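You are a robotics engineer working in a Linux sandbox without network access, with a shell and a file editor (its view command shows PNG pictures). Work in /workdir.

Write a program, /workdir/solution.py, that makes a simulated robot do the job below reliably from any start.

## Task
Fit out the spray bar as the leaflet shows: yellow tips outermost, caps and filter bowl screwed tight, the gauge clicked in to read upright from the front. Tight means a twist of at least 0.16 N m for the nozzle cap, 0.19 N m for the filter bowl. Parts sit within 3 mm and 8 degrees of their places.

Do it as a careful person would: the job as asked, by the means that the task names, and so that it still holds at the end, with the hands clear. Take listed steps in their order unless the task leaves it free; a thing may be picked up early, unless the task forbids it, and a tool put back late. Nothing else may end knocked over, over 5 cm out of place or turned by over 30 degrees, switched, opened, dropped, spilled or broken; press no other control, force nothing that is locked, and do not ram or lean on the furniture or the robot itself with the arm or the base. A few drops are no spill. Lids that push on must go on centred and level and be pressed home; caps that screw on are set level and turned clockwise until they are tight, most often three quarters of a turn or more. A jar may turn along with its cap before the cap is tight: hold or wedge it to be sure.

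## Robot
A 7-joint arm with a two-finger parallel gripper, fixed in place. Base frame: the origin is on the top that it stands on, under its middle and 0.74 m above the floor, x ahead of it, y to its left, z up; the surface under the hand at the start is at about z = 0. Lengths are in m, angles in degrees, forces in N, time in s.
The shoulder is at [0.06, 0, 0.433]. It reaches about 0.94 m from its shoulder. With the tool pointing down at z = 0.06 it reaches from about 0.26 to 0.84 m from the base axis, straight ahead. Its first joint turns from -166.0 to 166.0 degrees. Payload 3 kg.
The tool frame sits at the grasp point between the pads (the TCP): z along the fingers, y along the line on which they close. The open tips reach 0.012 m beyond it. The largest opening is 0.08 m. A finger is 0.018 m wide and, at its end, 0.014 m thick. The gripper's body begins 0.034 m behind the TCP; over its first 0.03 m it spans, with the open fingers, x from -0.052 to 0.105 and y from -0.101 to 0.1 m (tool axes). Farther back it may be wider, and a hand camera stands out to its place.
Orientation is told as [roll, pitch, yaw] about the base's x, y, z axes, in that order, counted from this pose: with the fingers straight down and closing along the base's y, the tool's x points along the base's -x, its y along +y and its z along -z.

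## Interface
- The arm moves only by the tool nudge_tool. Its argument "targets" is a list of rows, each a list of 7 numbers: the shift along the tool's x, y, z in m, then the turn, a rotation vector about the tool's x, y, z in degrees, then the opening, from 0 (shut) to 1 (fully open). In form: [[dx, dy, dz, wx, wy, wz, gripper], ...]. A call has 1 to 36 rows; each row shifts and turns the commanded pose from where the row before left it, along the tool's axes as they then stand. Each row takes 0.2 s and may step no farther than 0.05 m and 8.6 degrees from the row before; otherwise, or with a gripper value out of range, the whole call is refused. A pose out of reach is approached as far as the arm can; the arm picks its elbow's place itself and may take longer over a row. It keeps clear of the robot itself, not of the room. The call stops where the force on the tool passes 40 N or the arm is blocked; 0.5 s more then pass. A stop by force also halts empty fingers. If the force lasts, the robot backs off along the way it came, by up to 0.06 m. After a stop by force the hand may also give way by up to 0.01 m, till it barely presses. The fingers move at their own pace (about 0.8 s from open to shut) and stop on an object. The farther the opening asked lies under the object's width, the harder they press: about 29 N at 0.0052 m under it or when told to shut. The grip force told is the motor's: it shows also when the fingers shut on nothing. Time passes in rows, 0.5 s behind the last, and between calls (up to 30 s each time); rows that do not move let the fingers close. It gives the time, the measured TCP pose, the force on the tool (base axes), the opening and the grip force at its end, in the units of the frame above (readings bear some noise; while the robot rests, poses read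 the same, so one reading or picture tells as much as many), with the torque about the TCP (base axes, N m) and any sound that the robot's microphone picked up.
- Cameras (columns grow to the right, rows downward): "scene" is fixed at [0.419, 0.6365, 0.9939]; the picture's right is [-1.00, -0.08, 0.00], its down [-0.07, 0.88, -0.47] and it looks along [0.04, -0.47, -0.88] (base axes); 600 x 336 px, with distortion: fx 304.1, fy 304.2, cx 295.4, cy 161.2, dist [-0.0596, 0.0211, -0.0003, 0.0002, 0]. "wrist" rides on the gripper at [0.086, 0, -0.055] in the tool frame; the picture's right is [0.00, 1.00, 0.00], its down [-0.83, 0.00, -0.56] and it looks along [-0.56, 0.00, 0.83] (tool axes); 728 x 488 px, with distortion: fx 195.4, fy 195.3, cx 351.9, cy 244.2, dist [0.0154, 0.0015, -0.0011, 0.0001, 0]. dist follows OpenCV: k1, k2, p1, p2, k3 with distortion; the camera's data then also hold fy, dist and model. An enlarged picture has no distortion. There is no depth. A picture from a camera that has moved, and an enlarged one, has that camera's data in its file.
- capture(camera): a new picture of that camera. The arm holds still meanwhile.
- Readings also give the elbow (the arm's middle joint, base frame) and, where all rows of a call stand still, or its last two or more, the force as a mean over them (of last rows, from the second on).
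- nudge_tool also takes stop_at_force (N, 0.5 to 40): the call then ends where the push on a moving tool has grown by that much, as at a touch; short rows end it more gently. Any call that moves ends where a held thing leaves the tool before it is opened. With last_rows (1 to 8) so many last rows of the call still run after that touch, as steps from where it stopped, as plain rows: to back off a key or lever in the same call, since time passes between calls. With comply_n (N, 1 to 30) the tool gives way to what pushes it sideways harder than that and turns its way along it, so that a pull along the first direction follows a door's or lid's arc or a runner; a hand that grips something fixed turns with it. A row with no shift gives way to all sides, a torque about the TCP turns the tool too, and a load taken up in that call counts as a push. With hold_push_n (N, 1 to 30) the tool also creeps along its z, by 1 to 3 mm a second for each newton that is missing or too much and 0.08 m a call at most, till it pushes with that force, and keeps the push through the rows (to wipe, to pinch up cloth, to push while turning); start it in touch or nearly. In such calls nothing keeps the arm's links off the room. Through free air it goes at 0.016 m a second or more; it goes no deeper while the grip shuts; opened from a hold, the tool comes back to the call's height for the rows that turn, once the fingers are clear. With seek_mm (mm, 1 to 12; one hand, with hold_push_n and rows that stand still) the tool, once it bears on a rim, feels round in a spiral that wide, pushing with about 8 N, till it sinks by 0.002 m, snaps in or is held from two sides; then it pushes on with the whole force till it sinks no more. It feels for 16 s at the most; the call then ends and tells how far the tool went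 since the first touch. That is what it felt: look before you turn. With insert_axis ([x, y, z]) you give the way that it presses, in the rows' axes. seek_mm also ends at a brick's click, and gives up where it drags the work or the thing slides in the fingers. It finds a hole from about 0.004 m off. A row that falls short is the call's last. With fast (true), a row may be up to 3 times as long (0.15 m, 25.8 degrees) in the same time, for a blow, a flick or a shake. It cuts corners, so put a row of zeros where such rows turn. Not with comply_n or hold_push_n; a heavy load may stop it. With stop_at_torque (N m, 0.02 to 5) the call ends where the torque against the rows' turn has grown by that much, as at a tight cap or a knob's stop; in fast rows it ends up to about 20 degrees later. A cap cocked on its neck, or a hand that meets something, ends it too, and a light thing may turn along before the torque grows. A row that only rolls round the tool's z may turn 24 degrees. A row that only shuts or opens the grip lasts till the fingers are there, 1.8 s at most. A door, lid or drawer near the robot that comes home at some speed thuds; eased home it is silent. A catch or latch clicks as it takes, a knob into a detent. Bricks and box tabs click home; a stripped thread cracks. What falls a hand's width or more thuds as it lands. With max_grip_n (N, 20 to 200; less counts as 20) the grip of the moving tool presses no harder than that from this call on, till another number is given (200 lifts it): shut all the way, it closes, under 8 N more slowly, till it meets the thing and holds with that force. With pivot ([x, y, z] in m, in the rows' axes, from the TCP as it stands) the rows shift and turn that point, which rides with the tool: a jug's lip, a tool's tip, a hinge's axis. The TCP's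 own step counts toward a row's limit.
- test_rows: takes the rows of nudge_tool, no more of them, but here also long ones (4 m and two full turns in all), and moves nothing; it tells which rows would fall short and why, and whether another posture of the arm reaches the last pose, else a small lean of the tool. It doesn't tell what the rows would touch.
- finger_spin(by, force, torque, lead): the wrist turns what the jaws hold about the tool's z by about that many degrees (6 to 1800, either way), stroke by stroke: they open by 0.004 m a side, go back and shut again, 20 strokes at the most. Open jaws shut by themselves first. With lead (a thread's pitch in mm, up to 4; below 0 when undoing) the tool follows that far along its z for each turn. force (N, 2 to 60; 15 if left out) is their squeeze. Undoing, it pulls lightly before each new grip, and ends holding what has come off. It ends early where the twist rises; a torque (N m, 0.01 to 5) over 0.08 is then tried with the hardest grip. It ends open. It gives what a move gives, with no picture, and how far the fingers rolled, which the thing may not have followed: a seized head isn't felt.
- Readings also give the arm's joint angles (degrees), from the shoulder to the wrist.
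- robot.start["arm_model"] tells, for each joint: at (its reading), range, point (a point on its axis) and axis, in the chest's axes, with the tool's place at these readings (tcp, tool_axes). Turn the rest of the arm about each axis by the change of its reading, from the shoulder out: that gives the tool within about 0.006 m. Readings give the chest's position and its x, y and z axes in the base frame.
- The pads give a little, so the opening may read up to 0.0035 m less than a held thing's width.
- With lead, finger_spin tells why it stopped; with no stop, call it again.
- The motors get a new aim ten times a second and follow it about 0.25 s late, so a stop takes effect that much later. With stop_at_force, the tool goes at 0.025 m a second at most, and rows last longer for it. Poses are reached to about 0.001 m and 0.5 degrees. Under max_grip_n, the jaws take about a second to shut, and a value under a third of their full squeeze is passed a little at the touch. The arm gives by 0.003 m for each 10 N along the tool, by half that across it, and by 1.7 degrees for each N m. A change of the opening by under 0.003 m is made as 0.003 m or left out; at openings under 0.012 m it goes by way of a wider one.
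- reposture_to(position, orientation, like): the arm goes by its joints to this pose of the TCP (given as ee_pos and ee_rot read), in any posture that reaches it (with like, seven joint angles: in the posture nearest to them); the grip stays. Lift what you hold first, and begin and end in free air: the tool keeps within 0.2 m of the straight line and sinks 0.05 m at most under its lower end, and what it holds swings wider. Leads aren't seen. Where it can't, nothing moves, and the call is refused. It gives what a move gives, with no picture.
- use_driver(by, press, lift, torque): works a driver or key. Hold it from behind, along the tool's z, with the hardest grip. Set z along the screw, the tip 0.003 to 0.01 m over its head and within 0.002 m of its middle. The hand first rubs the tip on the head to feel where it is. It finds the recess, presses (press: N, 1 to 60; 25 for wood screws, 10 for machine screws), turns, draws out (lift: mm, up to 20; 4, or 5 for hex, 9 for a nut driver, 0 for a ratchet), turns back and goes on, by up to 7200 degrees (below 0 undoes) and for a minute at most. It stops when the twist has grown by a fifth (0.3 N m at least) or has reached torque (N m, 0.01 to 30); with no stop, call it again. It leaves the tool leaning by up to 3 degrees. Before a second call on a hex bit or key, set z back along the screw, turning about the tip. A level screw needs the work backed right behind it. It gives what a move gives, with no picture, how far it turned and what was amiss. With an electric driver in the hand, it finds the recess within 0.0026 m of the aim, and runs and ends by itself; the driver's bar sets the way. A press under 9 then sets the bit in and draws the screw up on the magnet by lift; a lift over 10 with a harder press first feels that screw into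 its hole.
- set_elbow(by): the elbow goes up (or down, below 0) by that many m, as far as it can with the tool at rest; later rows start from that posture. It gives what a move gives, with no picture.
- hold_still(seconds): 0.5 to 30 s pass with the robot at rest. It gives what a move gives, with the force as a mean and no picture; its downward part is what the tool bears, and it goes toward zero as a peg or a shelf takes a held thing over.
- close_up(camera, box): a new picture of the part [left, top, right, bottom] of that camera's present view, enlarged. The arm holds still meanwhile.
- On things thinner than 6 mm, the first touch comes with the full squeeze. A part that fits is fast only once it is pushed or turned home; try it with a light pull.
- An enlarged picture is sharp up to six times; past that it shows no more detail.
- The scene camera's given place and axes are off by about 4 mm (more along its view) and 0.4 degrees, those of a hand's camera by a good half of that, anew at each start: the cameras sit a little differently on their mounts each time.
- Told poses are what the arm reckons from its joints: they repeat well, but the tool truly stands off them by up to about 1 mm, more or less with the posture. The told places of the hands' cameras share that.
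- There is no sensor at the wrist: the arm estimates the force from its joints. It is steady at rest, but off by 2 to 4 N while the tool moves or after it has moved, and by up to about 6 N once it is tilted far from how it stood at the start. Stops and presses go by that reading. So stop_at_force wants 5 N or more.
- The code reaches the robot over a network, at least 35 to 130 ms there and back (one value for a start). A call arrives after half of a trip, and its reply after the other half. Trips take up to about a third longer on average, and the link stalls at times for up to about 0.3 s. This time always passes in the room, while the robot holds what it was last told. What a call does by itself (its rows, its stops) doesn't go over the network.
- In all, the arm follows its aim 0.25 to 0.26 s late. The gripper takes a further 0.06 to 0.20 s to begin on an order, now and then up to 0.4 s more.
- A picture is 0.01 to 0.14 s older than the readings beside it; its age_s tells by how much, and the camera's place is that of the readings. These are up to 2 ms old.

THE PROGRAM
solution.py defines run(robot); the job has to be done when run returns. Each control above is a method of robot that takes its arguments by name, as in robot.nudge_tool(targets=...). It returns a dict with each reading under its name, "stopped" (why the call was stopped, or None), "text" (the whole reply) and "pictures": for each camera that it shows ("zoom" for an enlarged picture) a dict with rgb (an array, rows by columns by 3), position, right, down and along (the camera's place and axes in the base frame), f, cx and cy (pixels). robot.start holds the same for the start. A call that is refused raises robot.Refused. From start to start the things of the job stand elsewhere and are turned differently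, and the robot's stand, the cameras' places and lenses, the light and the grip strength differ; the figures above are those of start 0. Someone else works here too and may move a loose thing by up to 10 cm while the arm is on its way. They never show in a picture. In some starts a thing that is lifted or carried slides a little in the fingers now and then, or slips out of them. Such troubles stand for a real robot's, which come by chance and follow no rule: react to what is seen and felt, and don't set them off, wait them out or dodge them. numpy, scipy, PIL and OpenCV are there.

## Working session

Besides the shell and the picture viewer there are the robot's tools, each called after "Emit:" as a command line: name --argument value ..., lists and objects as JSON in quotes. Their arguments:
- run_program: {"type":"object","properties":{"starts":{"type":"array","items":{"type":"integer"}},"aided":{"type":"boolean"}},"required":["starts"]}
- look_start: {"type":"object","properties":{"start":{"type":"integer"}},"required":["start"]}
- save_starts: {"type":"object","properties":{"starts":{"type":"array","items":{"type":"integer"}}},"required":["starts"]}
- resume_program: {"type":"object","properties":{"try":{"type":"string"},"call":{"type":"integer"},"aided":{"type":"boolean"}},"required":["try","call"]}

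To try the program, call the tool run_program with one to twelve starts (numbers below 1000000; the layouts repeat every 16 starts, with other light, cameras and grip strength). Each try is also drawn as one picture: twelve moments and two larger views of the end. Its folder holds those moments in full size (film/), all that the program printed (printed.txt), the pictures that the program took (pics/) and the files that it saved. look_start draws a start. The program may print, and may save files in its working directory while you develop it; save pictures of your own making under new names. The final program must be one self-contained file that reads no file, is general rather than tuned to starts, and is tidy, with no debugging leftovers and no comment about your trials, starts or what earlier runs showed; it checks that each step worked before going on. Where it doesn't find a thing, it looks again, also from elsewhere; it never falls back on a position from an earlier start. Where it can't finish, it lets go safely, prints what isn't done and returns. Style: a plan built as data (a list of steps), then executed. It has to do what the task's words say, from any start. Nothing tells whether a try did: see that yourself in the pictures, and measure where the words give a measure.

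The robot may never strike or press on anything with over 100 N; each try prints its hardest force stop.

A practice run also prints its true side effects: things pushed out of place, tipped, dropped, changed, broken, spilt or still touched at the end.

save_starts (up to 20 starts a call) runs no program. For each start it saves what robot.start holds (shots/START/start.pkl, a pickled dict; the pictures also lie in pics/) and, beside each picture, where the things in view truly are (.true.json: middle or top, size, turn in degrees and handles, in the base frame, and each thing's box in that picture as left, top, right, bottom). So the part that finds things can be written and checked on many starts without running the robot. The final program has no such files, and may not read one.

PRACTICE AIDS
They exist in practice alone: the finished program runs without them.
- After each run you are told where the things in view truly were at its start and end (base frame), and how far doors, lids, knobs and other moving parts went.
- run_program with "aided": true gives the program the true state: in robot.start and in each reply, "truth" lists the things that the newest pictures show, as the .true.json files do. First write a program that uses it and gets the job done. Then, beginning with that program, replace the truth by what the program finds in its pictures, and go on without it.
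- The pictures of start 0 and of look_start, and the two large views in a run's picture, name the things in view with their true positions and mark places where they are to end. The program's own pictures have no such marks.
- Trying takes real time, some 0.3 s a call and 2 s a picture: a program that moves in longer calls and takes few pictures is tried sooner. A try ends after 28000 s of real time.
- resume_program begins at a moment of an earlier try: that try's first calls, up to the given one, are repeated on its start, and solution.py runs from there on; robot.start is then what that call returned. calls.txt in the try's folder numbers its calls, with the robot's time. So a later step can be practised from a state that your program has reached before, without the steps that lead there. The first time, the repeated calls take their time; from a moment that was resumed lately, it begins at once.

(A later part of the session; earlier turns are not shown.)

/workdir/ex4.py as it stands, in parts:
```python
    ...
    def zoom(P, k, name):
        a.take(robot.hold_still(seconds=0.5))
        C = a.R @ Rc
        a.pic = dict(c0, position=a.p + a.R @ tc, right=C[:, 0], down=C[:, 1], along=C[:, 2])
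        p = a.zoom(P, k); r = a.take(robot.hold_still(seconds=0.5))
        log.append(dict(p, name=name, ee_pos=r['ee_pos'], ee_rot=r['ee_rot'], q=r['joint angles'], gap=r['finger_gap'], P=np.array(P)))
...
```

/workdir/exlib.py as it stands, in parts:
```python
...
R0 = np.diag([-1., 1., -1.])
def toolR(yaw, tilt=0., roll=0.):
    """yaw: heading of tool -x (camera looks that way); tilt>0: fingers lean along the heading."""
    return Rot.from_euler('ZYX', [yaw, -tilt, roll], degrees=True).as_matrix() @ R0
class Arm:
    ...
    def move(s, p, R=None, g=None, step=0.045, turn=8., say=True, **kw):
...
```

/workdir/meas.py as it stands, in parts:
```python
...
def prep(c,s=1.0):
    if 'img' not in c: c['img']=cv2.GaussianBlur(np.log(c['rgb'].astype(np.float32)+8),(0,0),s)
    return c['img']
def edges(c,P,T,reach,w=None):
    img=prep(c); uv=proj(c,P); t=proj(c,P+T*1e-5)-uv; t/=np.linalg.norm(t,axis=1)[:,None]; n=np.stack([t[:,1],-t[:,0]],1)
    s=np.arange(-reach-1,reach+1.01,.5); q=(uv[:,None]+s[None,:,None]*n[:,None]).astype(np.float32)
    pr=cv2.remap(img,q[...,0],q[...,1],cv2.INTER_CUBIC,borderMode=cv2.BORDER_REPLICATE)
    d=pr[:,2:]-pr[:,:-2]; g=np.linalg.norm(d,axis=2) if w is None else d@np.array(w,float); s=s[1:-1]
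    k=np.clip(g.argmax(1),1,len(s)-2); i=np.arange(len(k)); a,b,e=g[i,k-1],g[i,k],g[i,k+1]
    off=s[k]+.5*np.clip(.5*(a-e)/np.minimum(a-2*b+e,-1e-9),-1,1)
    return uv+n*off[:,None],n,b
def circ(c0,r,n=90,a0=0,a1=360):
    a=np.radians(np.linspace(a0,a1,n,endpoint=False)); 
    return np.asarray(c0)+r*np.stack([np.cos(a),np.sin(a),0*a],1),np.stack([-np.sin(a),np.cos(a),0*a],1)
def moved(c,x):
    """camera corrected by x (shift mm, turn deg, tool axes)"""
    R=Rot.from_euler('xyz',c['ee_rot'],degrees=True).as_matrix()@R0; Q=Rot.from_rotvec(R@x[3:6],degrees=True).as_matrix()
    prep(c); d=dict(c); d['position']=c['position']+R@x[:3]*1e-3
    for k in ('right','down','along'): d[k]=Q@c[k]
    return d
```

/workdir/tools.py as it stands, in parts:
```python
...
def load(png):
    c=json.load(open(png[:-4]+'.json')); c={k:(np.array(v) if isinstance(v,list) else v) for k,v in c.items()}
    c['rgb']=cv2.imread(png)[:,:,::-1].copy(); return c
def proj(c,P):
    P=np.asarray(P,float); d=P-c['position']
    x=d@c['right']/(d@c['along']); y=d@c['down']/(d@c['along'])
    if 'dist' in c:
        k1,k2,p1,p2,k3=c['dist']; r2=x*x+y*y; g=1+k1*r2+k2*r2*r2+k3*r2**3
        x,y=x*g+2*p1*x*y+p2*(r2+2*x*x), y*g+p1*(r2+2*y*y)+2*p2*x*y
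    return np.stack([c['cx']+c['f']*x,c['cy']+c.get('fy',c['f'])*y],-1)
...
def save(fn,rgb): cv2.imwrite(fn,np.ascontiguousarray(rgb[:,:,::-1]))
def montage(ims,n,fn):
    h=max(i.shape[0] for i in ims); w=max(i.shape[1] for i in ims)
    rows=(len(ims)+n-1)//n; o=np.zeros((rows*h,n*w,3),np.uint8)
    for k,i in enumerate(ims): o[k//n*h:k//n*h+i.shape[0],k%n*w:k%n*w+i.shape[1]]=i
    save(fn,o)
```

Emit:
run_program --starts '[0,16,32,48]' --aided true

```text
start 0: the program ran to its end; ended at 81 s after 68 calls; force stops 0; side effects: none; picture: runs/007_start0/film.png
truly, at the start (base frame, m): nozzle strainer middle [0.378, 0.166, 0.022], turned 48.0 degrees; nozzle seal middle [0.687, 0.286, 0.017], turned -135.0 degrees; nozzle strainer middle [0.605, 0.024, 0.022], turned 160.0 degrees; nozzle seal middle [0.655, 0.254, 0.017], turned -135.0 degrees; blue spray tip middle [0.196, -0.266, 0.011], turned 174.0 degrees; nozzle strainer middle [0.388, 0.233, 0.022], turned 172.0 degrees; nozzle seal middle [0.623, 0.222, 0.017], turned -135.0 degrees; blue spray tip middle [0.175, -0.215, 0.011], turned -165.0 degrees; nozzle strainer middle [0.829, 0.14, 0.022], turned 47.0 degrees; nozzle seal middle [0.591, 0.19, 0.017], turned -135.0 degrees; yellow spray tip middle [0.056, -0.241, 0.011], turned -132.0 degrees; filter element middle [0.548, 0.387, 0.028], turned -129.0 degrees; nozzle cap middle [0.24, -0.226, 0.014], turned -151.0 degrees; nozzle cap middle [0.14, -0.313, 0.014], turned -141.0 degrees; nozzle cap middle [0.372, -0.352, 0.014], turned -138.0 degrees; nozzle cap middle [0.294, -0.308, 0.014], turned 63.0 degrees
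truly, at the end (base frame, m): nozzle strainer middle [0.378, 0.166, 0.022], turned 48.0 degrees; nozzle seal middle [0.687, 0.286, 0.017], turned -135.0 degrees; nozzle strainer middle [0.605, 0.024, 0.022], turned 160.0 degrees; nozzle seal middle [0.655, 0.254, 0.017], turned -135.0 degrees; nozzle strainer middle [0.388, 0.233, 0.022], turned 172.0 degrees; nozzle seal middle [0.623, 0.222, 0.017], turned -135.0 degrees; nozzle strainer middle [0.829, 0.14, 0.022], turned 47.0 degrees; nozzle seal middle [0.591, 0.19, 0.017], turned -135.0 degrees; yellow spray tip middle [0.056, -0.241, 0.011], turned -132.0 degrees; filter element middle [0.548, 0.387, 0.028], turned -129.0 degrees; nozzle cap middle [0.372, -0.352, 0.014], turned -138.0 degrees; filter bowl middle [0.347, 0.087, 0.023], turned 11.0 degrees; leaflet middle [0.597, -0.207, 0.133], turned -135.0 degrees
[   1.1   11.4    4.3  153.6   -3.6   15.  -180. ] [-2.9, 11.6, 7.9, 153.4, -6.5, 15.2, -177.6] [0.4689, 0.0447, 0.17] [0.1, 0.0, -171.3] 15.2 None
[   1.1   11.4    4.3  153.6   -3.6   15.  -120. ] [2.3, 11.5, 3.5, 153.4, -1.8, 15.1, -121.1] [0.4689, 0.0452, 0.1699] [-0.1, -0.2, 128.6] 19.8 None
[  1.1  11.4   4.3 153.6  -3.6  15.  -60. ] [0.9, 11.6, 4.6, 153.3, -3.2, 15.2, -60.3] [0.4691, 0.045, 0.1699] [0.1, 0.0, 68.9] 24.5 None
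[  1.1  11.4   4.3 153.6  -3.6  15.    0. ] [3.1, 11.5, 2.7, 153.5, -2.3, 14.9, -0.9] [0.4685, 0.0449, 0.1697] [0.0, -0.1, 8.8] 29.1 None
[  1.1  11.4   4.3 153.6  -3.6  15.   60. ] [2.4, 11.5, 3.2, 153.5, -2.9, 14.9, 59.7] [0.4687, 0.0446, 0.1697] [0.0, -0.1, -51.3] 33.8 None
[  1.1  11.4   4.3 153.6  -3.6  15.  110. ] [2.2, 11.6, 3.5, 153.4, -3.3, 15.0, 109.8] [0.4688, 0.0447, 0.1697] [0.1, -0.2, -101.1] 38.2 None
[  9.2  25.3  -1.5 150.1   5.5   4.7 110. ] [10.1, 25.4, -2.0, 149.8, 8.3, 4.8, 107.7] [0.4692, 0.0448, 0.1005] [0.1, -0.1, -107.6] 42.7 None
[  9.2  25.3  -1.5 150.1   5.5   4.7  60. ] [8.3, 25.4, -0.8, 149.9, 6.5, 4.8, 58.6] [0.4688, 0.0445, 0.1003] [0.1, 0.2, -57.4] 47.1 None
[  9.2  25.3  -1.5 150.1   5.5   4.7   0. ] [8.0, 25.4, -0.8, 149.8, 4.4, 5.0, 0.4] [0.4689, 0.0447, 0.1001] [0.0, 0.2, 2.5] 51.7 None
[  9.2  25.3  -1.5 150.1   5.5   4.7 -60. ] [7.9, 25.4, -0.7, 150.0, 4.1, 4.5, -59.1] [0.4688, 0.0455, 0.0999] [-0.1, -0.1, 62.4] 56.4 None
[   9.2   25.3   -1.5  150.1    5.5    4.7 -120. ] [8.8, 25.5, -1.2, 149.9, 6.0, 4.5, -120.6] [0.4689, 0.0452, 0.0997] [-0.1, 0.1, 122.3] 61.0 None
[   9.2   25.3   -1.5  150.1    5.5    4.7 -180. ] [8.0, 25.5, -0.8, 150.1, 4.0, 4.2, -179.0] [0.4683, 0.0452, 0.0995] [0.0, 0.2, -177.7] 65.7 None
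time: 65.7
ee_pos: [0.4683, 0.0452, 0.0995]
ee_rot: [0.0, 0.2, -177.7]
ft_force: [0.4, 1.7, -0.3]
torque: [-0.22, 0.0, -0.01]
finger_gap: 0.0801
gripper_force: 0.2
joint angles: [8.0, 25.5, -0.8, 150.1, 4.0, 4.2, -179.0]
elbow: [0.269, 0.0278, 0.683]
chest position: [0.0001, 0.0001, 0.433]
chest axes: [[1.0, 0.0, 0.0], [0.0, 1.0, 0.0], [0.0, 0.0, 1.0]]

start 16: the program ran to its end; ended at 75 s after 68 calls; force stops 0; side effects: none; picture: runs/007_start16/film.png
truly, at the start (base frame, m): nozzle strainer middle [0.378, 0.166, 0.022], turned 48.0 degrees; nozzle seal middle [0.687, 0.286, 0.017], turned -135.0 degrees; nozzle strainer middle [0.605, 0.024, 0.022], turned 160.0 degrees; nozzle seal middle [0.655, 0.254, 0.017], turned -135.0 degrees; blue spray tip middle [0.196, -0.266, 0.011], turned 174.0 degrees; nozzle strainer middle [0.388, 0.233, 0.022], turned 172.0 degrees; nozzle seal middle [0.623, 0.222, 0.017], turned -135.0 degrees; blue spray tip middle [0.175, -0.215, 0.011], turned -165.0 degrees; nozzle strainer middle [0.829, 0.14, 0.022], turned 47.0 degrees; nozzle seal middle [0.591, 0.19, 0.017], turned -135.0 degrees; filter element middle [0.548, 0.387, 0.028], turned -129.0 degrees; nozzle cap middle [0.24, -0.226, 0.014], turned -151.0 degrees; nozzle cap middle [0.14, -0.313, 0.014], turned -141.0 degrees; nozzle cap middle [0.372, -0.352, 0.014], turned -138.0 degrees; nozzle cap middle [0.294, -0.308, 0.014], turned 63.0 degrees; filter bowl middle [0.347, 0.087, 0.023], turned 11.0 degrees
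truly, at the end (base frame, m): nozzle strainer middle [0.378, 0.166, 0.022], turned 48.0 degrees; nozzle seal middle [0.687, 0.286, 0.017], turned -135.0 degrees; nozzle strainer middle [0.605, 0.024, 0.022], turned 160.0 degrees; nozzle seal middle [0.655, 0.254, 0.017], turned -135.0 degrees; nozzle strainer middle [0.388, 0.233, 0.022], turned 172.0 degrees; nozzle seal middle [0.623, 0.222, 0.017], turned -135.0 degrees; nozzle strainer middle [0.829, 0.14, 0.022], turned 47.0 degrees; nozzle seal middle [0.591, 0.19, 0.017], turned -135.0 degrees; filter element middle [0.548, 0.387, 0.028], turned -129.0 degrees; nozzle cap middle [0.372, -0.352, 0.014], turned -138.0 degrees; nozzle cap middle [0.294, -0.308, 0.014], turned 63.0 degrees; filter bowl middle [0.347, 0.087, 0.023], turned 11.0 degrees; leaflet middle [0.597, -0.207, 0.133], turned -135.0 degrees
[  26.7   12.2  -17.5  153.3   13.5   15.5 -180. ] [24.6, 12.1, -15.7, 153.2, 13.1, 15.6, -179.7] [0.4687, 0.0444, 0.1697] [-0.3, -0.1, 176.2] 14.2 None
[  26.7   12.2  -17.5  153.3   13.5   15.5 -120. ] [25.2, 12.1, -16.3, 153.1, 12.6, 15.8, -119.3] [0.4688, 0.0446, 0.1698] [0.1, -0.1, 116.4] 18.6 None
[ 26.7  12.2 -17.5 153.3  13.5  15.5 -60. ] [26.2, 12.2, -17.1, 153.1, 13.5, 15.7, -59.8] [0.4689, 0.0449, 0.1699] [0.1, 0.0, 56.3] 23.0 None
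[ 26.7  12.2 -17.5 153.3  13.5  15.5   0. ] [29.6, 12.5, -19.9, 153.1, 15.6, 15.6, -1.4] [0.4687, 0.0451, 0.1694] [-0.1, -0.1, -3.6] 27.3 None
[ 26.7  12.2 -17.5 153.3  13.5  15.5  60. ] [27.3, 12.3, -18.0, 153.1, 14.3, 15.6, 59.4] [0.4687, 0.0449, 0.1696] [0.0, 0.1, -63.5] 31.7 None
[ 26.7  12.2 -17.5 153.3  13.5  15.5 110. ] [28.1, 12.4, -18.7, 153.0, 14.1, 15.7, 109.6] [0.469, 0.0451, 0.1694] [0.0, -0.2, -113.4] 35.8 None
[ 19.2  25.9  -6.9 148.9  27.8   6.2 110. ] [19.7, 26.2, -7.2, 148.6, 29.1, 6.3, 109.0] [0.4687, 0.0446, 0.0995] [0.0, -0.1, -124.7] 40.0 None
[ 19.2  25.9  -6.9 148.9  27.8   6.2  60. ] [17.5, 25.9, -5.7, 148.9, 25.9, 5.8, 61.3] [0.4684, 0.0453, 0.0999] [0.1, 0.1, -74.7] 44.1 None
[ 19.2  25.9  -6.9 148.9  27.8   6.2   0. ] [18.0, 26.0, -5.8, 148.9, 27.7, 5.6, -0.2] [0.4683, 0.045, 0.1001] [0.2, -0.2, -14.7] 48.6 None
[ 19.2  25.9  -6.9 148.9  27.8   6.2 -60. ] [17.7, 25.9, -6.0, 148.9, 25.1, 5.9, -57.9] [0.4683, 0.0448, 0.0999] [0.0, 0.2, 45.2] 52.9 None
[  19.2   25.9   -6.9  148.9   27.8    6.2 -120. ] [16.8, 25.9, -5.3, 149.1, 23.7, 5.6, -116.9] [0.4684, 0.0451, 0.0999] [0.0, 0.1, 105.3] 57.3 None
[  19.2   25.9   -6.9  148.9   27.8    6.2 -180. ] [15.2, 25.8, -4.2, 149.3, 22.2, 5.1, -176.2] [0.4684, 0.045, 0.1] [-0.2, 0.2, 165.6] 61.6 None
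time: 61.6
ee_pos: [0.4684, 0.045, 0.1]
ee_rot: [-0.2, 0.2, 165.6]
ft_force: [0.8, -1.3, -0.1]
torque: [0.41, 0.33, -0.04]
finger_gap: 0.08
gripper_force: 0.1
joint angles: [15.2, 25.8, -4.2, 149.3, 22.2, 5.1, -176.2]
elbow: [0.266, 0.05, 0.6822]
chest position: [0.0001, -0.0002, 0.433]
chest axes: [[1.0, 0.0, 0.0], [0.0, 1.0, 0.0], [0.0, 0.0, 1.0]]

start 32: the program ran to its end; ended at 75 s after 68 calls; force stops 0; side effects: none; picture: runs/007_start32/film.png
truly, at the start (base frame, m): nozzle strainer middle [0.378, 0.166, 0.022], turned 48.0 degrees; nozzle seal middle [0.687, 0.286, 0.017], turned -135.0 degrees; yellow spray tip middle [0.095, -0.21, 0.011], turned -103.0 degrees; nozzle strainer middle [0.605, 0.024, 0.022], turned 160.0 degrees; nozzle seal middle [0.655, 0.254, 0.017], turned -135.0 degrees; blue spray tip middle [0.196, -0.266, 0.011], turned 174.0 degrees; nozzle strainer middle [0.388, 0.233, 0.022], turned 172.0 degrees; nozzle seal middle [0.623, 0.222, 0.017], turned -135.0 degrees; blue spray tip middle [0.175, -0.215, 0.011], turned -165.0 degrees; nozzle strainer middle [0.829, 0.14, 0.022], turned 47.0 degrees; nozzle seal middle [0.591, 0.19, 0.017], turned -135.0 degrees; yellow spray tip middle [0.056, -0.241, 0.011], turned -132.0 degrees; filter element middle [0.548, 0.387, 0.028], turned -129.0 degrees; nozzle cap middle [0.24, -0.226, 0.014], turned -151.0 degrees; nozzle cap middle [0.14, -0.313, 0.014], turned -141.0 degrees; nozzle cap middle [0.372, -0.352, 0.014], turned -138.0 degrees
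truly, at the end (base frame, m): nozzle strainer middle [0.378, 0.166, 0.022], turned 48.0 degrees; nozzle seal middle [0.687, 0.286, 0.017], turned -135.0 degrees; yellow spray tip middle [0.095, -0.21, 0.011], turned -103.0 degrees; nozzle strainer middle [0.605, 0.024, 0.022], turned 160.0 degrees; nozzle seal middle [0.655, 0.254, 0.017], turned -135.0 degrees; blue spray tip middle [0.196, -0.266, 0.011], turned 174.0 degrees; nozzle strainer middle [0.388, 0.233, 0.022], turned 172.0 degrees; nozzle seal middle [0.623, 0.222, 0.017], turned -135.0 degrees; blue spray tip middle [0.175, -0.215, 0.011], turned -165.0 degrees; nozzle strainer middle [0.829, 0.14, 0.022], turned 47.0 degrees; nozzle seal middle [0.591, 0.19, 0.017], turned -135.0 degrees; yellow spray tip middle [0.056, -0.241, 0.011], turned -132.0 degrees; filter element middle [0.548, 0.387, 0.028], turned -129.0 degrees; nozzle cap middle [0.24, -0.226, 0.014], turned -151.0 degrees; nozzle cap middle [0.14, -0.313, 0.014], turned -141.0 degrees; nozzle cap middle [0.372, -0.352, 0.014], turned -138.0 degrees
[  27.7   12.4  -18.5  152.8   14.2   16.2 -180. ] [23.1, 11.9, -14.4, 153.4, 11.0, 15.3, -177.5] [0.4687, 0.045, 0.1702] [0.0, 0.1, 175.9] 14.2 None
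[  27.7   12.4  -18.5  152.8   14.2   16.2 -120. ] [27.6, 12.3, -18.3, 153.1, 13.8, 15.6, -119.5] [0.4687, 0.0451, 0.1696] [0.1, 0.1, 115.9] 18.5 None
[ 27.7  12.4 -18.5 152.8  14.2  16.2 -60. ] [26.0, 12.2, -16.9, 153.2, 12.7, 15.5, -58.8] [0.4687, 0.0452, 0.1697] [-0.1, 0.1, 56.0] 22.9 None
[ 27.7  12.4 -18.5 152.8  14.2  16.2   0. ] [29.7, 12.4, -20.1, 153.1, 14.9, 15.8, -0.5] [0.4688, 0.0451, 0.1699] [-0.2, 0.0, -3.9] 27.2 None
[ 27.7  12.4 -18.5 152.8  14.2  16.2  60. ] [27.8, 12.4, -18.5, 153.0, 14.4, 15.8, 60.0] [0.4688, 0.0448, 0.1695] [-0.2, 0.0, -64.2] 31.6 None
[ 27.7  12.4 -18.5 152.8  14.2  16.2 110. ] [28.8, 12.5, -19.3, 153.0, 14.8, 15.9, 109.7] [0.4687, 0.0447, 0.1694] [-0.1, -0.2, -114.1] 35.7 None
[ 18.6  25.9  -6.6 148.8  27.1   6.3 110. ] [20.3, 26.1, -7.4, 148.4, 31.4, 6.5, 106.7] [0.4684, 0.045, 0.0999] [-0.1, 0.1, -124.3] 39.8 None
[ 18.6  25.9  -6.6 148.8  27.1   6.3  60. ] [18.0, 25.9, -6.0, 148.7, 27.3, 6.2, 59.5] [0.4685, 0.0449, 0.0997] [-0.1, 0.2, -74.1] 43.9 None
[ 18.6  25.9  -6.6 148.8  27.1   6.3   0. ] [17.2, 25.9, -5.5, 148.9, 25.6, 5.8, 1.0] [0.4685, 0.045, 0.0997] [0.1, 0.0, -14.2] 48.2 None
[ 18.6  25.9  -6.6 148.8  27.1   6.3 -60. ] [17.1, 25.9, -5.5, 149.1, 24.3, 5.6, -57.7] [0.4685, 0.0449, 0.0997] [-0.1, 0.0, 45.7] 52.5 None
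[  18.6   25.9   -6.6  148.8   27.1    6.3 -120. ] [16.1, 25.8, -4.8, 149.1, 23.6, 5.5, -117.7] [0.4685, 0.0446, 0.1] [-0.1, -0.1, 105.9] 56.8 None
[  18.6   25.9   -6.6  148.8   27.1    6.3 -180. ] [15.5, 25.8, -4.6, 149.4, 20.8, 5.1, -175.0] [0.4684, 0.0451, 0.1] [0.1, 0.3, 165.6] 61.1 None
time: 61.1
ee_pos: [0.4684, 0.0451, 0.1]
ee_rot: [0.1, 0.3, 165.6]
ft_force: [-0.2, -0.4, -1.0]
torque: [0.02, -0.22, 0.05]
finger_gap: 0.0799
gripper_force: 0.0
joint angles: [15.5, 25.8, -4.6, 149.4, 20.8, 5.1, -175.0]
elbow: [0.265, 0.05, 0.682]
chest position: [0.0001, 0.0001, 0.4329]
chest axes: [[1.0, 0.0, 0.0], [0.0, 1.0, 0.0], [0.0, 0.0, 1.0]]

start 48: the program ran to its end; ended at 76 s after 68 calls; force stops 0; side effects: none; picture: runs/007_start48/film.png
truly, at the start (base frame, m): nozzle strainer middle [0.378, 0.166, 0.022], turned 48.0 degrees; nozzle seal middle [0.687, 0.286, 0.017], turned -135.0 degrees; yellow spray tip middle [0.095, -0.21, 0.011], turned -103.0 degrees; nozzle strainer middle [0.605, 0.024, 0.022], turned 160.0 degrees; nozzle seal middle [0.655, 0.254, 0.017], turned -135.0 degrees; blue spray tip middle [0.196, -0.266, 0.011], turned 174.0 degrees; nozzle strainer middle [0.388, 0.233, 0.022], turned 172.0 degrees; nozzle seal middle [0.623, 0.222, 0.017], turned -135.0 degrees; blue spray tip middle [0.175, -0.215, 0.011], turned -165.0 degrees; nozzle strainer middle [0.829, 0.14, 0.022], turned 47.0 degrees; nozzle seal middle [0.591, 0.19, 0.017], turned -135.0 degrees; yellow spray tip middle [0.056, -0.241, 0.011], turned -132.0 degrees; filter element middle [0.548, 0.387, 0.028], turned -129.0 degrees; nozzle cap middle [0.24, -0.226, 0.014], turned -151.0 degrees; nozzle cap middle [0.14, -0.313, 0.014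], turned -141.0 degrees; nozzle cap middle [0.372, -0.352, 0.014], turned -138.0 degrees
truly, at the end (base frame, m): nozzle strainer middle [0.378, 0.166, 0.022], turned 48.0 degrees; nozzle seal middle [0.687, 0.286, 0.017], turned -135.0 degrees; nozzle strainer middle [0.605, 0.024, 0.022], turned 160.0 degrees; nozzle seal middle [0.655, 0.254, 0.017], turned -135.0 degrees; nozzle strainer middle [0.388, 0.233, 0.022], turned 172.0 degrees; nozzle seal middle [0.623, 0.222, 0.017], turned -135.0 degrees; nozzle strainer middle [0.829, 0.14, 0.022], turned 47.0 degrees; nozzle seal middle [0.591, 0.19, 0.017], turned -135.0 degrees; filter element middle [0.548, 0.387, 0.028], turned -129.0 degrees; nozzle cap middle [0.372, -0.352, 0.014], turned -138.0 degrees; filter bowl middle [0.347, 0.087, 0.023], turned 11.0 degrees; leaflet middle [0.597, -0.207, 0.133], turned -135.0 degrees
[ -17.9   12.3   20.8  153.   -16.2   16.3 -180. ] [-20.1, 12.7, 22.6, 153.0, -17.5, 15.9, -179.2] [0.4687, 0.045, 0.1701] [-0.1, 0.0, -161.9] 14.8 None
[ -17.9   12.3   20.8  153.   -16.2   16.3 -120. ] [-17.9, 12.5, 20.7, 153.1, -16.4, 15.8, -119.9] [0.4686, 0.045, 0.1702] [0.0, 0.0, 138.0] 19.1 None
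[-17.9  12.3  20.8 153.  -16.2  16.3 -60. ] [-16.1, 12.3, 19.2, 153.2, -15.4, 15.6, -60.4] [0.4684, 0.0454, 0.1704] [-0.1, 0.1, 77.9] 23.3 None
[-17.9  12.3  20.8 153.  -16.2  16.3   0. ] [-16.0, 12.3, 19.1, 153.1, -14.7, 15.9, -1.1] [0.4686, 0.045, 0.1704] [0.0, 0.1, 18.0] 27.6 None
[-17.9  12.3  20.8 153.  -16.2  16.3  60. ] [-18.2, 12.4, 20.9, 153.0, -17.0, 16.0, 60.7] [0.4686, 0.0446, 0.1706] [-0.2, -0.1, -42.0] 31.9 None
[-17.9  12.3  20.8 153.  -16.2  16.3 110. ] [-14.6, 12.1, 17.8, 153.4, -14.3, 15.3, 108.6] [0.4682, 0.0449, 0.1702] [0.3, -0.1, -91.9] 36.0 None
[  0.6  25.6   2.8 149.7 -13.2   4.9 110. ] [1.1, 25.5, 2.4, 149.8, -12.5, 4.8, 109.4] [0.4685, 0.0447, 0.0999] [0.1, 0.0, -93.7] 39.9 None
[  0.6  25.6   2.8 149.7 -13.2   4.9  60. ] [-0.3, 25.6, 3.3, 149.6, -14.2, 5.0, 60.5] [0.4688, 0.0447, 0.0997] [0.1, 0.2, -43.6] 43.9 None
[  0.6  25.6   2.8 149.7 -13.2   4.9   0. ] [0.7, 25.6, 2.5, 149.7, -13.6, 4.9, 0.1] [0.4687, 0.0447, 0.0998] [0.0, 0.0, 16.5] 48.2 None
[  0.6  25.6   2.8 149.7 -13.2   4.9 -60. ] [-0.3, 25.6, 3.3, 149.5, -15.0, 5.2, -58.9] [0.4689, 0.0452, 0.1] [0.1, -0.1, 76.6] 52.5 None
[   0.6   25.6    2.8  149.7  -13.2    4.9 -120. ] [2.0, 25.4, 1.9, 149.9, -11.1, 4.8, -121.6] [0.4684, 0.0449, 0.1003] [0.0, 0.1, 136.4] 56.8 None
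[   0.6   25.6    2.8  149.7  -13.2    4.9 -180. ] [0.8, 25.6, 2.6, 149.8, -12.7, 4.6, -180.8] [0.4686, 0.0446, 0.0999] [-0.1, 0.1, -163.4] 61.1 None
time: 61.1
ee_pos: [0.4686, 0.0446, 0.0999]
ee_rot: [-0.1, 0.1, -163.4]
ft_force: [-2.1, 0.6, -0.2]
torque: [0.05, -0.1, -0.12]
finger_gap: 0.0801
gripper_force: 0.1
joint angles: [0.8, 25.6, 2.6, 149.8, -12.7, 4.6, -180.8]
elbow: [0.271, 0.007, 0.683]
chest position: [0.0, -0.0001, 0.4329]
chest axes: [[1.0, 0.0, 0.0], [0.0, 1.0, 0.0], [0.0, 0.0, 1.0]]
```

```bash
cd /workdir
cat > m3.py <<'EOF'
from meas import *
for st in (0,16,32,48):
    L=pickle.load(open(f'runs/007_start{st}/log.pkl','rb')); V=[l for l in L if l['name']=='port']
    obs=[]
    for c in V:
        best=None; prep(c)
        for dx in np.arange(-4,4.1,.5):
            for dy in np.arange(-4,4.1,.5):
                P,T=circ(c['P']+[dx*1e-3,dy*1e-3,0],.00705,24); e,n,b=edges(c,P,T,2,[-1,-1,-1]); sc=np.sqrt(np.clip(b,0,1)).sum()
                if best is None or sc>best[0]: best=(sc,dx,dy)
        z=c['P'][2]; x=np.r_[c['P'][:2]+np.array(best[1:])*1e-3,.00705]
        for reach in (4,3,2):
            P,T=circ([*x[:2],z],x[2]); e,n,b=edges(c,P,T,reach,[-1,-1,-1])
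            s=least_squares(lambda y:((proj(c,circ([*y[:2],z],y[2])[0])-e)*n).sum(1),x,x_scale=1e-3,loss='cauchy',f_scale=reach/5); x=s.x
        obs.append((e,n,np.abs(s.fun)<.7))
    def res(y):
        return [((proj(moved(c,y),circ(y[6+3*(i//6):9+3*(i//6)]*1e-3,y[12]*1e-3)[0])-e)*n).sum(1)[ok] for i,(c,(e,n,ok)) in enumerate(zip(V,obs))]
    y=np.r_[np.zeros(6),V[0]['P']*1e3,V[0]['P']*1e3,7.05]
    s=least_squares(lambda y:np.concatenate(res(y)+[y[:3]/1.3*2,y[3:6]/.15*2,[(y[8]-y[11])*30]]),y); print(st,s.x[:6],s.x[6:]); print('   ',[round(float(np.sqrt((r**2).mean())),2) for r in res(s.x)])
    np.save(f'cal_{st}.npy',s.x[:6])
    c=L[0]; R=Rot.from_euler('xyz',c['ee_rot'],degrees=True).as_matrix()@R0; print('    told mount',R.T@(c['position']-c['ee_pos'])*1e3,np.degrees(np.arctan2(*(R.T@c['along'])[[0,2]])),(R.T@c['right'])*57.3)
L=pickle.load(open(f'runs/007_start16/log.pkl','rb'))
c=moved(L[-1],np.load('cal_16.npy')); R=Rot.from_euler('xyz',c['ee_rot'],degrees=True).as_matrix()@R0
ims=[]
for x in (9,-9):
    Y,Z=np.meshgrid(np.arange(-30,30,.08),np.arange(-25,25,.08)); P=c['ee_pos']+np.stack([0*Y+x,Y,Z],-1)*1e-3@R.T
    uv=proj(c,P).astype(np.float32); im=cv2.remap(c['rgb'],uv[...,0],uv[...,1],cv2.INTER_CUBIC); im=(255*(im/255.)**.5).astype(np.uint8); o=im.copy()
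    for k in range(-30,30,5): cv2.line(o,(int((k+30)/.08),0),(int((k+30)/.08),999),(255,255*(k!=0),0)); cv2.line(o,(0,int((k+25)/.08)),(999,int((k+25)/.08)),(255,255*(k!=0),0))
    ims.append(cv2.addWeighted(im,.7,o,.3,0))
print(c['gap']); montage(ims,2,'v/a.png')
EOF
python3 m3.py
```

```text
0 [-1.12 -0.61 -0.21 -0.11 -0.06  0.05] [469.77  44.32  73.62 469.42  44.19  73.64   7.12]
    [0.86, 0.47, 0.23, 0.65, 0.83, 0.74, 1.15, 0.55, 1.32, 0.66, 1.33, 1.13]
    told mount [ 86.1   -0.05 -54.65] -34.10340010842861 [ 0.02 57.3  -0.01]
16 [-2.12  1.16 -0.86 -0.01 -0.16  0.01] [469.07  45.29  75.99 468.98  45.36  76.     7.1 ]
    [0.58, 0.34, 0.29, 0.56, 0.54, 0.31, 1.17, 0.72, 1.4, 0.75, 0.3, 0.38]
    told mount [ 85.21  -0.06 -54.35] -34.247777931970056 [-0.07 57.3   0.02]
32 [-3.84 -1.07 -0.34 -0.19 -0.08  0.04] [468.55  44.93  75.78 468.66  45.03  75.8    7.11]
    [0.48, 0.74, 0.39, 0.36, 0.8, 0.61, 0.86, 0.24, 0.8, 0.49, 1.24, 1.67]
    told mount [ 85.4   -0.24 -54.7 ] -34.192375749784446 [ 0.12 57.3  -0.05]
48 [-0.17  0.1  -2.54  0.08 -0.08 -0.02] [469.64  44.51  73.71 469.72  44.42  73.72   7.1 ]
    [0.64, 0.35, 0.51, 0.41, 1.03, 0.49, 2.04, 1.05, 1.33, 1.09, 0.53, 1.07]
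    told mount [ 85.19  -0.09 -54.25] -34.23800421709621 [-0.08 57.3  -0.04]
0.016
```

View /workdir/v/a.png

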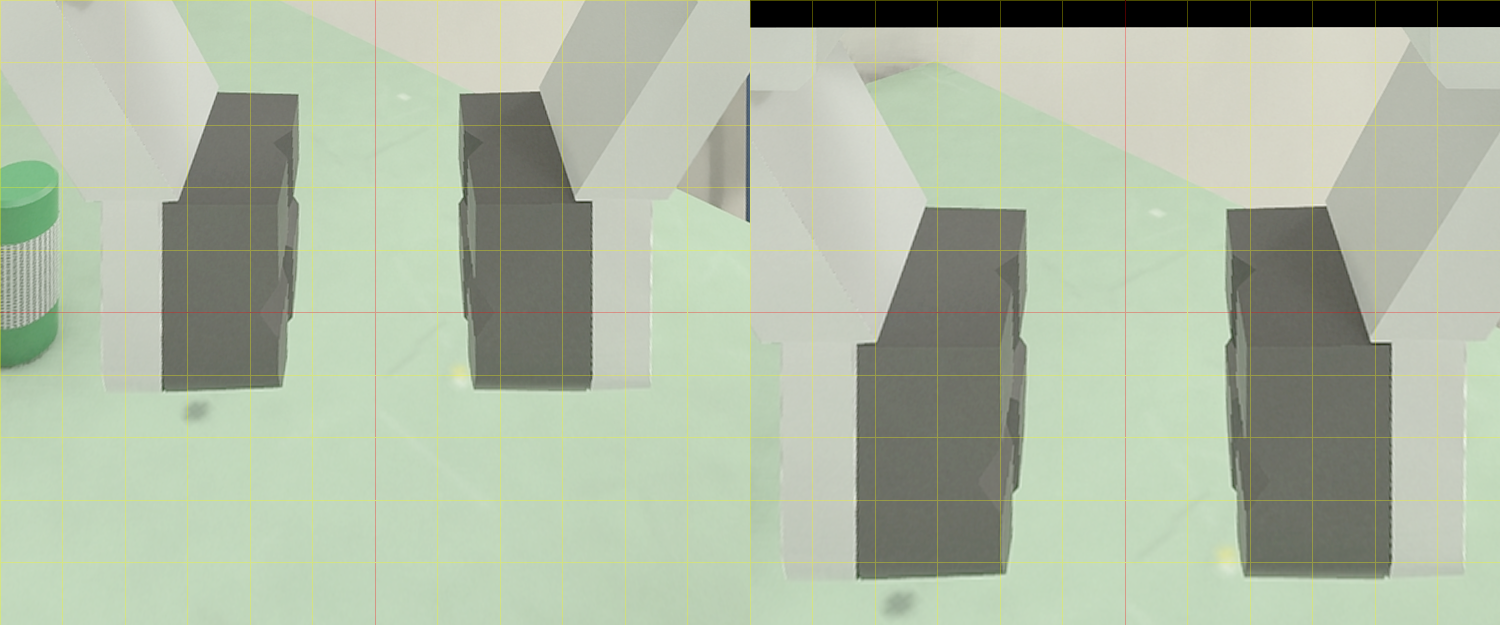

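```bash
cd /workdir && cat > m4.py <<'EOF'
from meas import *
dz={0:0.0,16:1.74,32:2.06,48:-2.2}
def model(m,gap):
    P=[];T=[];K=[]
    for k,s in enumerate((-1,1)):
        za,zb,dc=m[3*k:3*k+3]; h=gap*500; t=np.linspace(0,1,14)[:,None]
        for j,(a,b,out) in enumerate((((-9,s*(h+1),za),(-9,s*(h+6),za),1),((9,s*(h+2.5),zb),(9,s*(h+7.5),zb),-1),((9,s*(h+dc),-4),(9,s*(h+dc),7),-1))):
            a,b=np.array(a),np.array(b); P.append(a+(b-a)*t); T.append(np.tile((b-a)/np.linalg.norm(b-a)*(s if j!=1 else -s)*(1 if j<2 else 1),(14,1))); K+= [3*k+j]*14
    return np.vstack(P)*1e-3,np.vstack(T),np.array(K)
def tool(c):
    return np.array(c['ee_pos']),Rot.from_euler('xyz',c['ee_rot'],degrees=True).as_matrix()@R0
D=[]
for st in dz:
    L=pickle.load(open(f'runs/007_start{st}/log.pkl','rb')); cal=np.load(f'cal_{st}.npy'); cal[2]=dz[st]
    # mean mount over all pictures, free of the rounding of ee_rot
    M=Rot.from_matrix([tool(c)[1].T@np.array([c['right'],c['down'],c['along']]).T for c in L]).mean().as_matrix(); t=np.mean([tool(c)[1].T@(c['position']-tool(c)[0]) for c in L],0)
    for c in L:
        if c['name']!='fingers': continue
        c=dict(c,ee_pos=[0,0,0],ee_rot=[0,180,0],position=t,right=M[:,0],down=M[:,1],along=M[:,2]); assert np.allclose(tool(c)[1],np.eye(3))
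        m=np.array([-5.7,8.8,9.1]*2); cc=moved(c,cal)
        for reach in (8,3):
            P,T,K=model(m,c['gap']); e,n,b=edges(cc,P,T,reach,[1,1,1])
            s=least_squares(lambda m:((proj(cc,model(m,c['gap'])[0])-e)*n).sum(1),m,loss='cauchy',f_scale=.5); m=s.x
        print(st,c['gap'],m,np.array([b[K==k].mean() for k in range(6)]),np.abs(s.fun).mean().round(2))
        if c['gap']>.07: D.append((st,c,cal,e,n,m))
m=np.mean([d[5] for d in D],0); print(m)
for st,c,cal,e,n,_ in D:
  for gap in (0.08,):
    P=model(m,gap)[0]
    s=least_squares(lambda y:np.r_[((proj(moved(c,y),P)-e)*n).sum(1)*.25/.2,y[:3]/2,y[3:]/.12],np.zeros(6),loss='soft_l1')
    a=moved(c,s.x); b=moved(c,cal); 
    err=[(np.array([a[k] for k in ('right','down','along')])@(p-a['position'])-np.array([b[k] for k in ('right','down','along')])@(p-b['position']))@np.array([b[k] for k in ('right','down','along')])*1e3 for p in (np.zeros(3),np.array([0,0,.06]))]
    print(st,s.x,cal,'err at tcp, 60 below',*err)
EOF
python3 m4.py
```

```text
0 0.0801 [-4.09  7.81  8.91 -4.49  8.53  8.6 ] [0.08 0.05 0.08 0.09 0.04 0.08] 0.98
0 0.0801 [-4.13  8.2   8.91 -6.15  7.67  8.63] [0.14 0.04 0.07 0.04 0.05 0.15] 0.95
0 0.04 [-5.12  7.93  9.09 -4.65  8.01  9.06] [0.03 0.05 0.07 0.07 0.04 0.32] 0.81
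0 0.0161 [-5.16  8.17  9.04 -5.32  8.69  9.03] [0.03 0.05 0.11 0.01 0.04 0.11] 1.01
16 0.08 [-4.79  7.3   8.59 -6.58  9.87  8.55] [0.03 0.02 0.04 0.04 0.19 0.06] 1.11
16 0.08 [-4.8   7.43  8.57 -6.11  9.89  8.51] [0.05 0.02 0.03 0.04 0.02 0.05] 0.64
16 0.04 [-5.08  7.95  8.84 -5.91  9.72  9.01] [0.04 0.02 0.04 0.02 0.02 0.17] 0.49
16 0.016 [-5.09  9.67  8.9  -5.9   7.36  9.06] [0.05 0.09 0.04 0.02 0.03 0.08] 1.08
32 0.0799 [-5.29  7.32  8.63 -4.65 10.82  8.31] [0.03 0.04 0.04 0.04 0.46 0.05] 1.46
32 0.0799 [-5.3   7.16 10.13 -6.52  7.61  7.68] [0.03 0.03 0.02 0.04 0.03 0.04] 1.32
32 0.04 [-4.86  9.34  9.02 -5.28  7.46  9.06] [0.03 0.01 0.03 0.02 0.03 0.04] 1.27
32 0.016 [-5.48  9.36  9.06 -5.24  7.59  8.99] [0.03 0.03 0.03 0.01 0.02 0.04] 1.32
48 0.0801 [-5.83 10.44  8.27 -6.59  9.72  7.65] [0.01 0.02 0.03 0.03 0.6  0.03] 1.26
48 0.0801 [-5.78  7.69  8.21 -6.59  6.88  7.76] [0.01 0.02 0.02 0.09 0.03 0.02] 1.5
48 0.04 [-5.64  7.37  9.01 -5.72  8.11  8.86] [0.02 0.02 0.02 0.   0.03 0.03] 1.11
48 0.0161 [-5.66  8.04  8.82 -5.71  8.16  8.77] [0.02 0.02 0.02 0.01 0.03 0.03] 1.08
[-5.    7.92  8.78 -5.96  8.87  8.21]
0 [ 4.71 -3.66 10.28 -0.88 -6.93 -1.13] [-1.12 -0.61  0.   -0.11 -0.06  0.05] err at tcp, 60 below [0.04 0.6  0.25] [ 7.22 -0.12 -0.18]
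0 [ 2.06 -1.77  6.11  0.21 -3.95 -0.65] [-1.12 -0.61  0.   -0.11 -0.06  0.05] err at tcp, 60 below [ 0.27  0.41 -0.28] [ 4.34  0.77 -0.42]
16 [-3.23 10.76  2.03  2.43  0.01  4.12] [-2.12  1.16  1.74 -0.01 -0.16  0.01] err at tcp, 60 below [ 0.48 -1.44 -0.25] [ 0.4   1.12 -0.3 ]
16 [-2.96  8.45  1.65  1.79  0.08  3.19] [-2.12  1.16  1.74 -0.01 -0.16  0.01] err at tcp, 60 below [ 0.33 -1.04 -0.09] [ 0.13  0.85 -0.12]
32 [-3.82  1.72  1.33 -0.3  -0.01  1.71] [-3.84 -1.07  2.06 -0.19 -0.08  0.04] err at tcp, 60 below [-0.1  -0.49  0.63] [-0.18 -0.61  0.63]
32 [-1.58 -0.1   7.91  0.06 -3.31 -0.1 ] [-3.84 -1.07  2.06 -0.19 -0.08  0.04] err at tcp, 60 below [ 0.5  -0.95 -1.18] [ 3.88 -0.68 -1.28]
48 [ -8.71  -0.16 -13.27  -0.12   7.61   0.03] [-0.17  0.1  -2.2   0.08 -0.08 -0.02] err at tcp, 60 below [0.19 0.12 0.18] [-7.84 -0.08 -0.36]
48 [ 0.6  -3.39 -1.78 -0.43 -0.01 -1.57] [-0.17  0.1  -2.2   0.08 -0.08 -0.02] err at tcp, 60 below [-0.89  0.67 -0.51] [-0.96  0.14 -0.51]
```

```bash
cd /workdir && sed -i 's/edges(cc,P,T,reach,\[1,1,1\])/edges(cc,P,T,reach,[-1,-1,-1])/' m4.py && python3 m4.py
```

```text
0 0.0801 [-4.61 10.21  9.49 -5.04  9.5   9.13] [1.37 1.06 1.47 0.98 0.68 1.55] 0.21
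0 0.0801 [-4.61 10.21  9.48 -5.04  9.71  9.13] [1.26 1.19 1.44 1.11 1.21 1.57] 0.16
0 0.04 [-4.74 10.06  9.42 -4.97  9.81  9.34] [1.29 1.34 1.46 1.41 0.96 1.72] 0.22
0 0.0161 [-4.8   9.98  9.37 -4.92  9.91  9.34] [1.37 1.37 1.47 1.65 1.09 1.48] 0.22
16 0.08 [-5.33  9.38  9.18 -5.56  9.02  9.1 ] [1.3  0.91 1.43 0.55 0.63 1.43] 0.15
16 0.08 [-5.35  9.36  9.19 -5.58  9.12  9.09] [1.12 1.12 1.36 0.5  1.17 1.4 ] 0.15
16 0.04 [-5.44  9.26  9.2  -5.55  9.18  9.31] [1.13 1.15 1.32 1.32 0.92 1.59] 0.24
16 0.016 [-5.46  9.21  9.25 -5.51  9.22  9.4 ] [1.19 1.21 1.35 1.47 0.94 1.42] 0.22
32 0.0799 [-5.89  8.74  9.45 -5.83  8.92  9.57] [1.06 0.87 1.18 0.67 0.6  1.18] 0.22
32 0.0799 [-5.9   8.73  9.43 -5.84  9.01  9.56] [0.87 0.95 1.15 0.72 1.09 1.2 ] 0.14
32 0.04 [-5.94  8.78  9.44 -5.89  8.99  9.44] [0.94 0.98 1.18 1.04 0.86 1.22] 0.24
32 0.016 [-5.93  8.8   9.47 -5.89  8.96  9.38] [0.98 0.98 1.15 1.23 0.87 1.21] 0.2
48 0.0801 [-5.06  9.53  9.39 -5.31  9.03  9.1 ] [1.16 0.86 1.17 0.58 0.45 1.23] 0.2
48 0.0801 [-5.06  9.51  9.38 -5.29  9.36  9.14] [1.04 1.05 1.16 0.78 1.11 1.21] 0.14
48 0.04 [-5.17  9.47  9.46 -5.28  9.43  9.25] [1.05 1.1  1.13 1.19 0.96 1.25] 0.2
48 0.0161 [-5.2   9.43  9.44 -5.24  9.45  9.2 ] [1.13 1.06 1.16 1.34 0.95 1.18] 0.22
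[-5.23  9.46  9.37 -5.44  9.21  9.23]
0 [-1.26 -0.74 -0.52 -0.02 -0.02 -0.13] [-1.12 -0.61  0.   -0.11 -0.06  0.05] err at tcp, 60 below [ 0.09 -0.04  0.46] [0.04 0.06 0.46]
0 [-1.35 -0.51 -0.67  0.    0.06 -0.01] [-1.12 -0.61  0.   -0.11 -0.06  0.05] err at tcp, 60 below [ 0.11 -0.08  0.49] [-0.02  0.04  0.49]
16 [-2.06  0.98  1.44 -0.01  0.02 -0.07] [-2.12  1.16  1.74 -0.01 -0.16  0.01] err at tcp, 60 below [-0.23  0.06  0.03] [-0.42  0.06  0.03]
16 [-2.14  1.14  1.35 -0.01  0.09  0.01] [-2.12  1.16  1.74 -0.01 -0.16  0.01] err at tcp, 60 below [-0.21  0.02  0.03] [-0.47  0.02  0.03]
32 [-4.06 -0.99  2.7  -0.28 -0.06  0.2 ] [-3.84 -1.07  2.06 -0.19 -0.08  0.04] err at tcp, 60 below [ 0.21  0.06 -0.66] [ 0.2  -0.03 -0.66]
32 [-4.12 -0.59  2.58 -0.21  0.    0.38] [-3.84 -1.07  2.06 -0.19 -0.08  0.04] err at tcp, 60 below [ 0.21 -0.01 -0.64] [ 0.13 -0.03 -0.64]
48 [ 0.02 -0.11 -2.1   0.05 -0.23 -0.16] [-0.17  0.1  -2.2   0.08 -0.08 -0.02] err at tcp, 60 below [-0.05 -0.02  0.11] [ 0.09 -0.05  0.11]
48 [-0.21  0.21 -2.39  0.08 -0.05  0.01] [-0.17  0.1  -2.2   0.08 -0.08 -0.02] err at tcp, 60 below [ 0.   -0.06  0.14] [-0.03 -0.06  0.14]
```

```bash
cd /workdir
cat > m5.py <<'EOF'
from meas import *
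import glob, itertools
fs=sorted(glob.glob('runs/005_start7/pics/*zoom.png'))
poses=[(59,0),(-31,0),(-121,0),(-121,0),(-121,60),(-121,0),(-31,0)]
def box(im,c,p,R,lo,hi,col,Q=np.eye(3),o=np.zeros(3)):
    C=np.array(list(itertools.product(*zip(lo,hi))))@Q.T+o; uv=proj(c,p+C*1e-3@R.T)
    for i in range(8):
        for b in (1,2,4):
            if i&b==0: cv2.line(im,tuple(uv[i].round().astype(int)),tuple(uv[i+b].round().astype(int)),col,1)
ims=[]
for k in (2,3,9,12):
    c=load(fs[k]); s=2 if k%2==0 else 1
    if s==2: c['rgb']=cv2.resize(c['rgb'],None,fx=2,fy=2,interpolation=cv2.INTER_CUBIC)[100:560,300:900]; c['f']*=2; c['cx']=c['cx']*2+.5-300; c['cy']=c['cy']*2+.5-100
    im=(255*(c['rgb']/255.)**.6).astype(np.uint8); p=np.array([.42,-.17,.3]); R=toolR(*poses[k//2])
    box(im,c,p,R,(-21,-100,-36),(21,100,-34),(255,0,0)); box(im,c,p,R,(-32,-104,-92),(32,104,-90),(255,0,0))
    box(im,c,p,R,(-52,-16,-88),(-25,16,-50),(255,255,0))
    Q=Rot.from_euler('y',-34.2,degrees=True).as_matrix(); box(im,c,p,R,(-14,-14,-26),(14,14,-2),(0,255,255),Q,np.array([86,0,-55]))
    g=40 if k<6 else 10
    box(im,c,p,R,(-9,g,-5),(9,g+14,12),(255,0,255)); box(im,c,p,R,(-9,-g-14,-5),(9,-g,12),(255,0,255)); box(im,c,p,R,(-10.5,-g-26,-34),(10.5,-g-10,-22),(255,0,255))
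    ims.append(im)
for f in ('runs/004_start0/pics/027_wrist.png','shots/3/pics/000_scene.png'):
    c=load(f); im=(255*(c['rgb']/255.)**.6).astype(np.uint8); box(im,c,np.zeros(3),np.eye(3),(-210,-135,70),(143,220,100),(255,0,0))
    im=im[:240,:300] if 'wrist' in f else im[110:336,20:320]; ims.append(cv2.resize(im,None,fx=2,fy=2))
montage(ims,2,'v/a.png')
EOF
python3 m5.py
```

```text
(no output)
```

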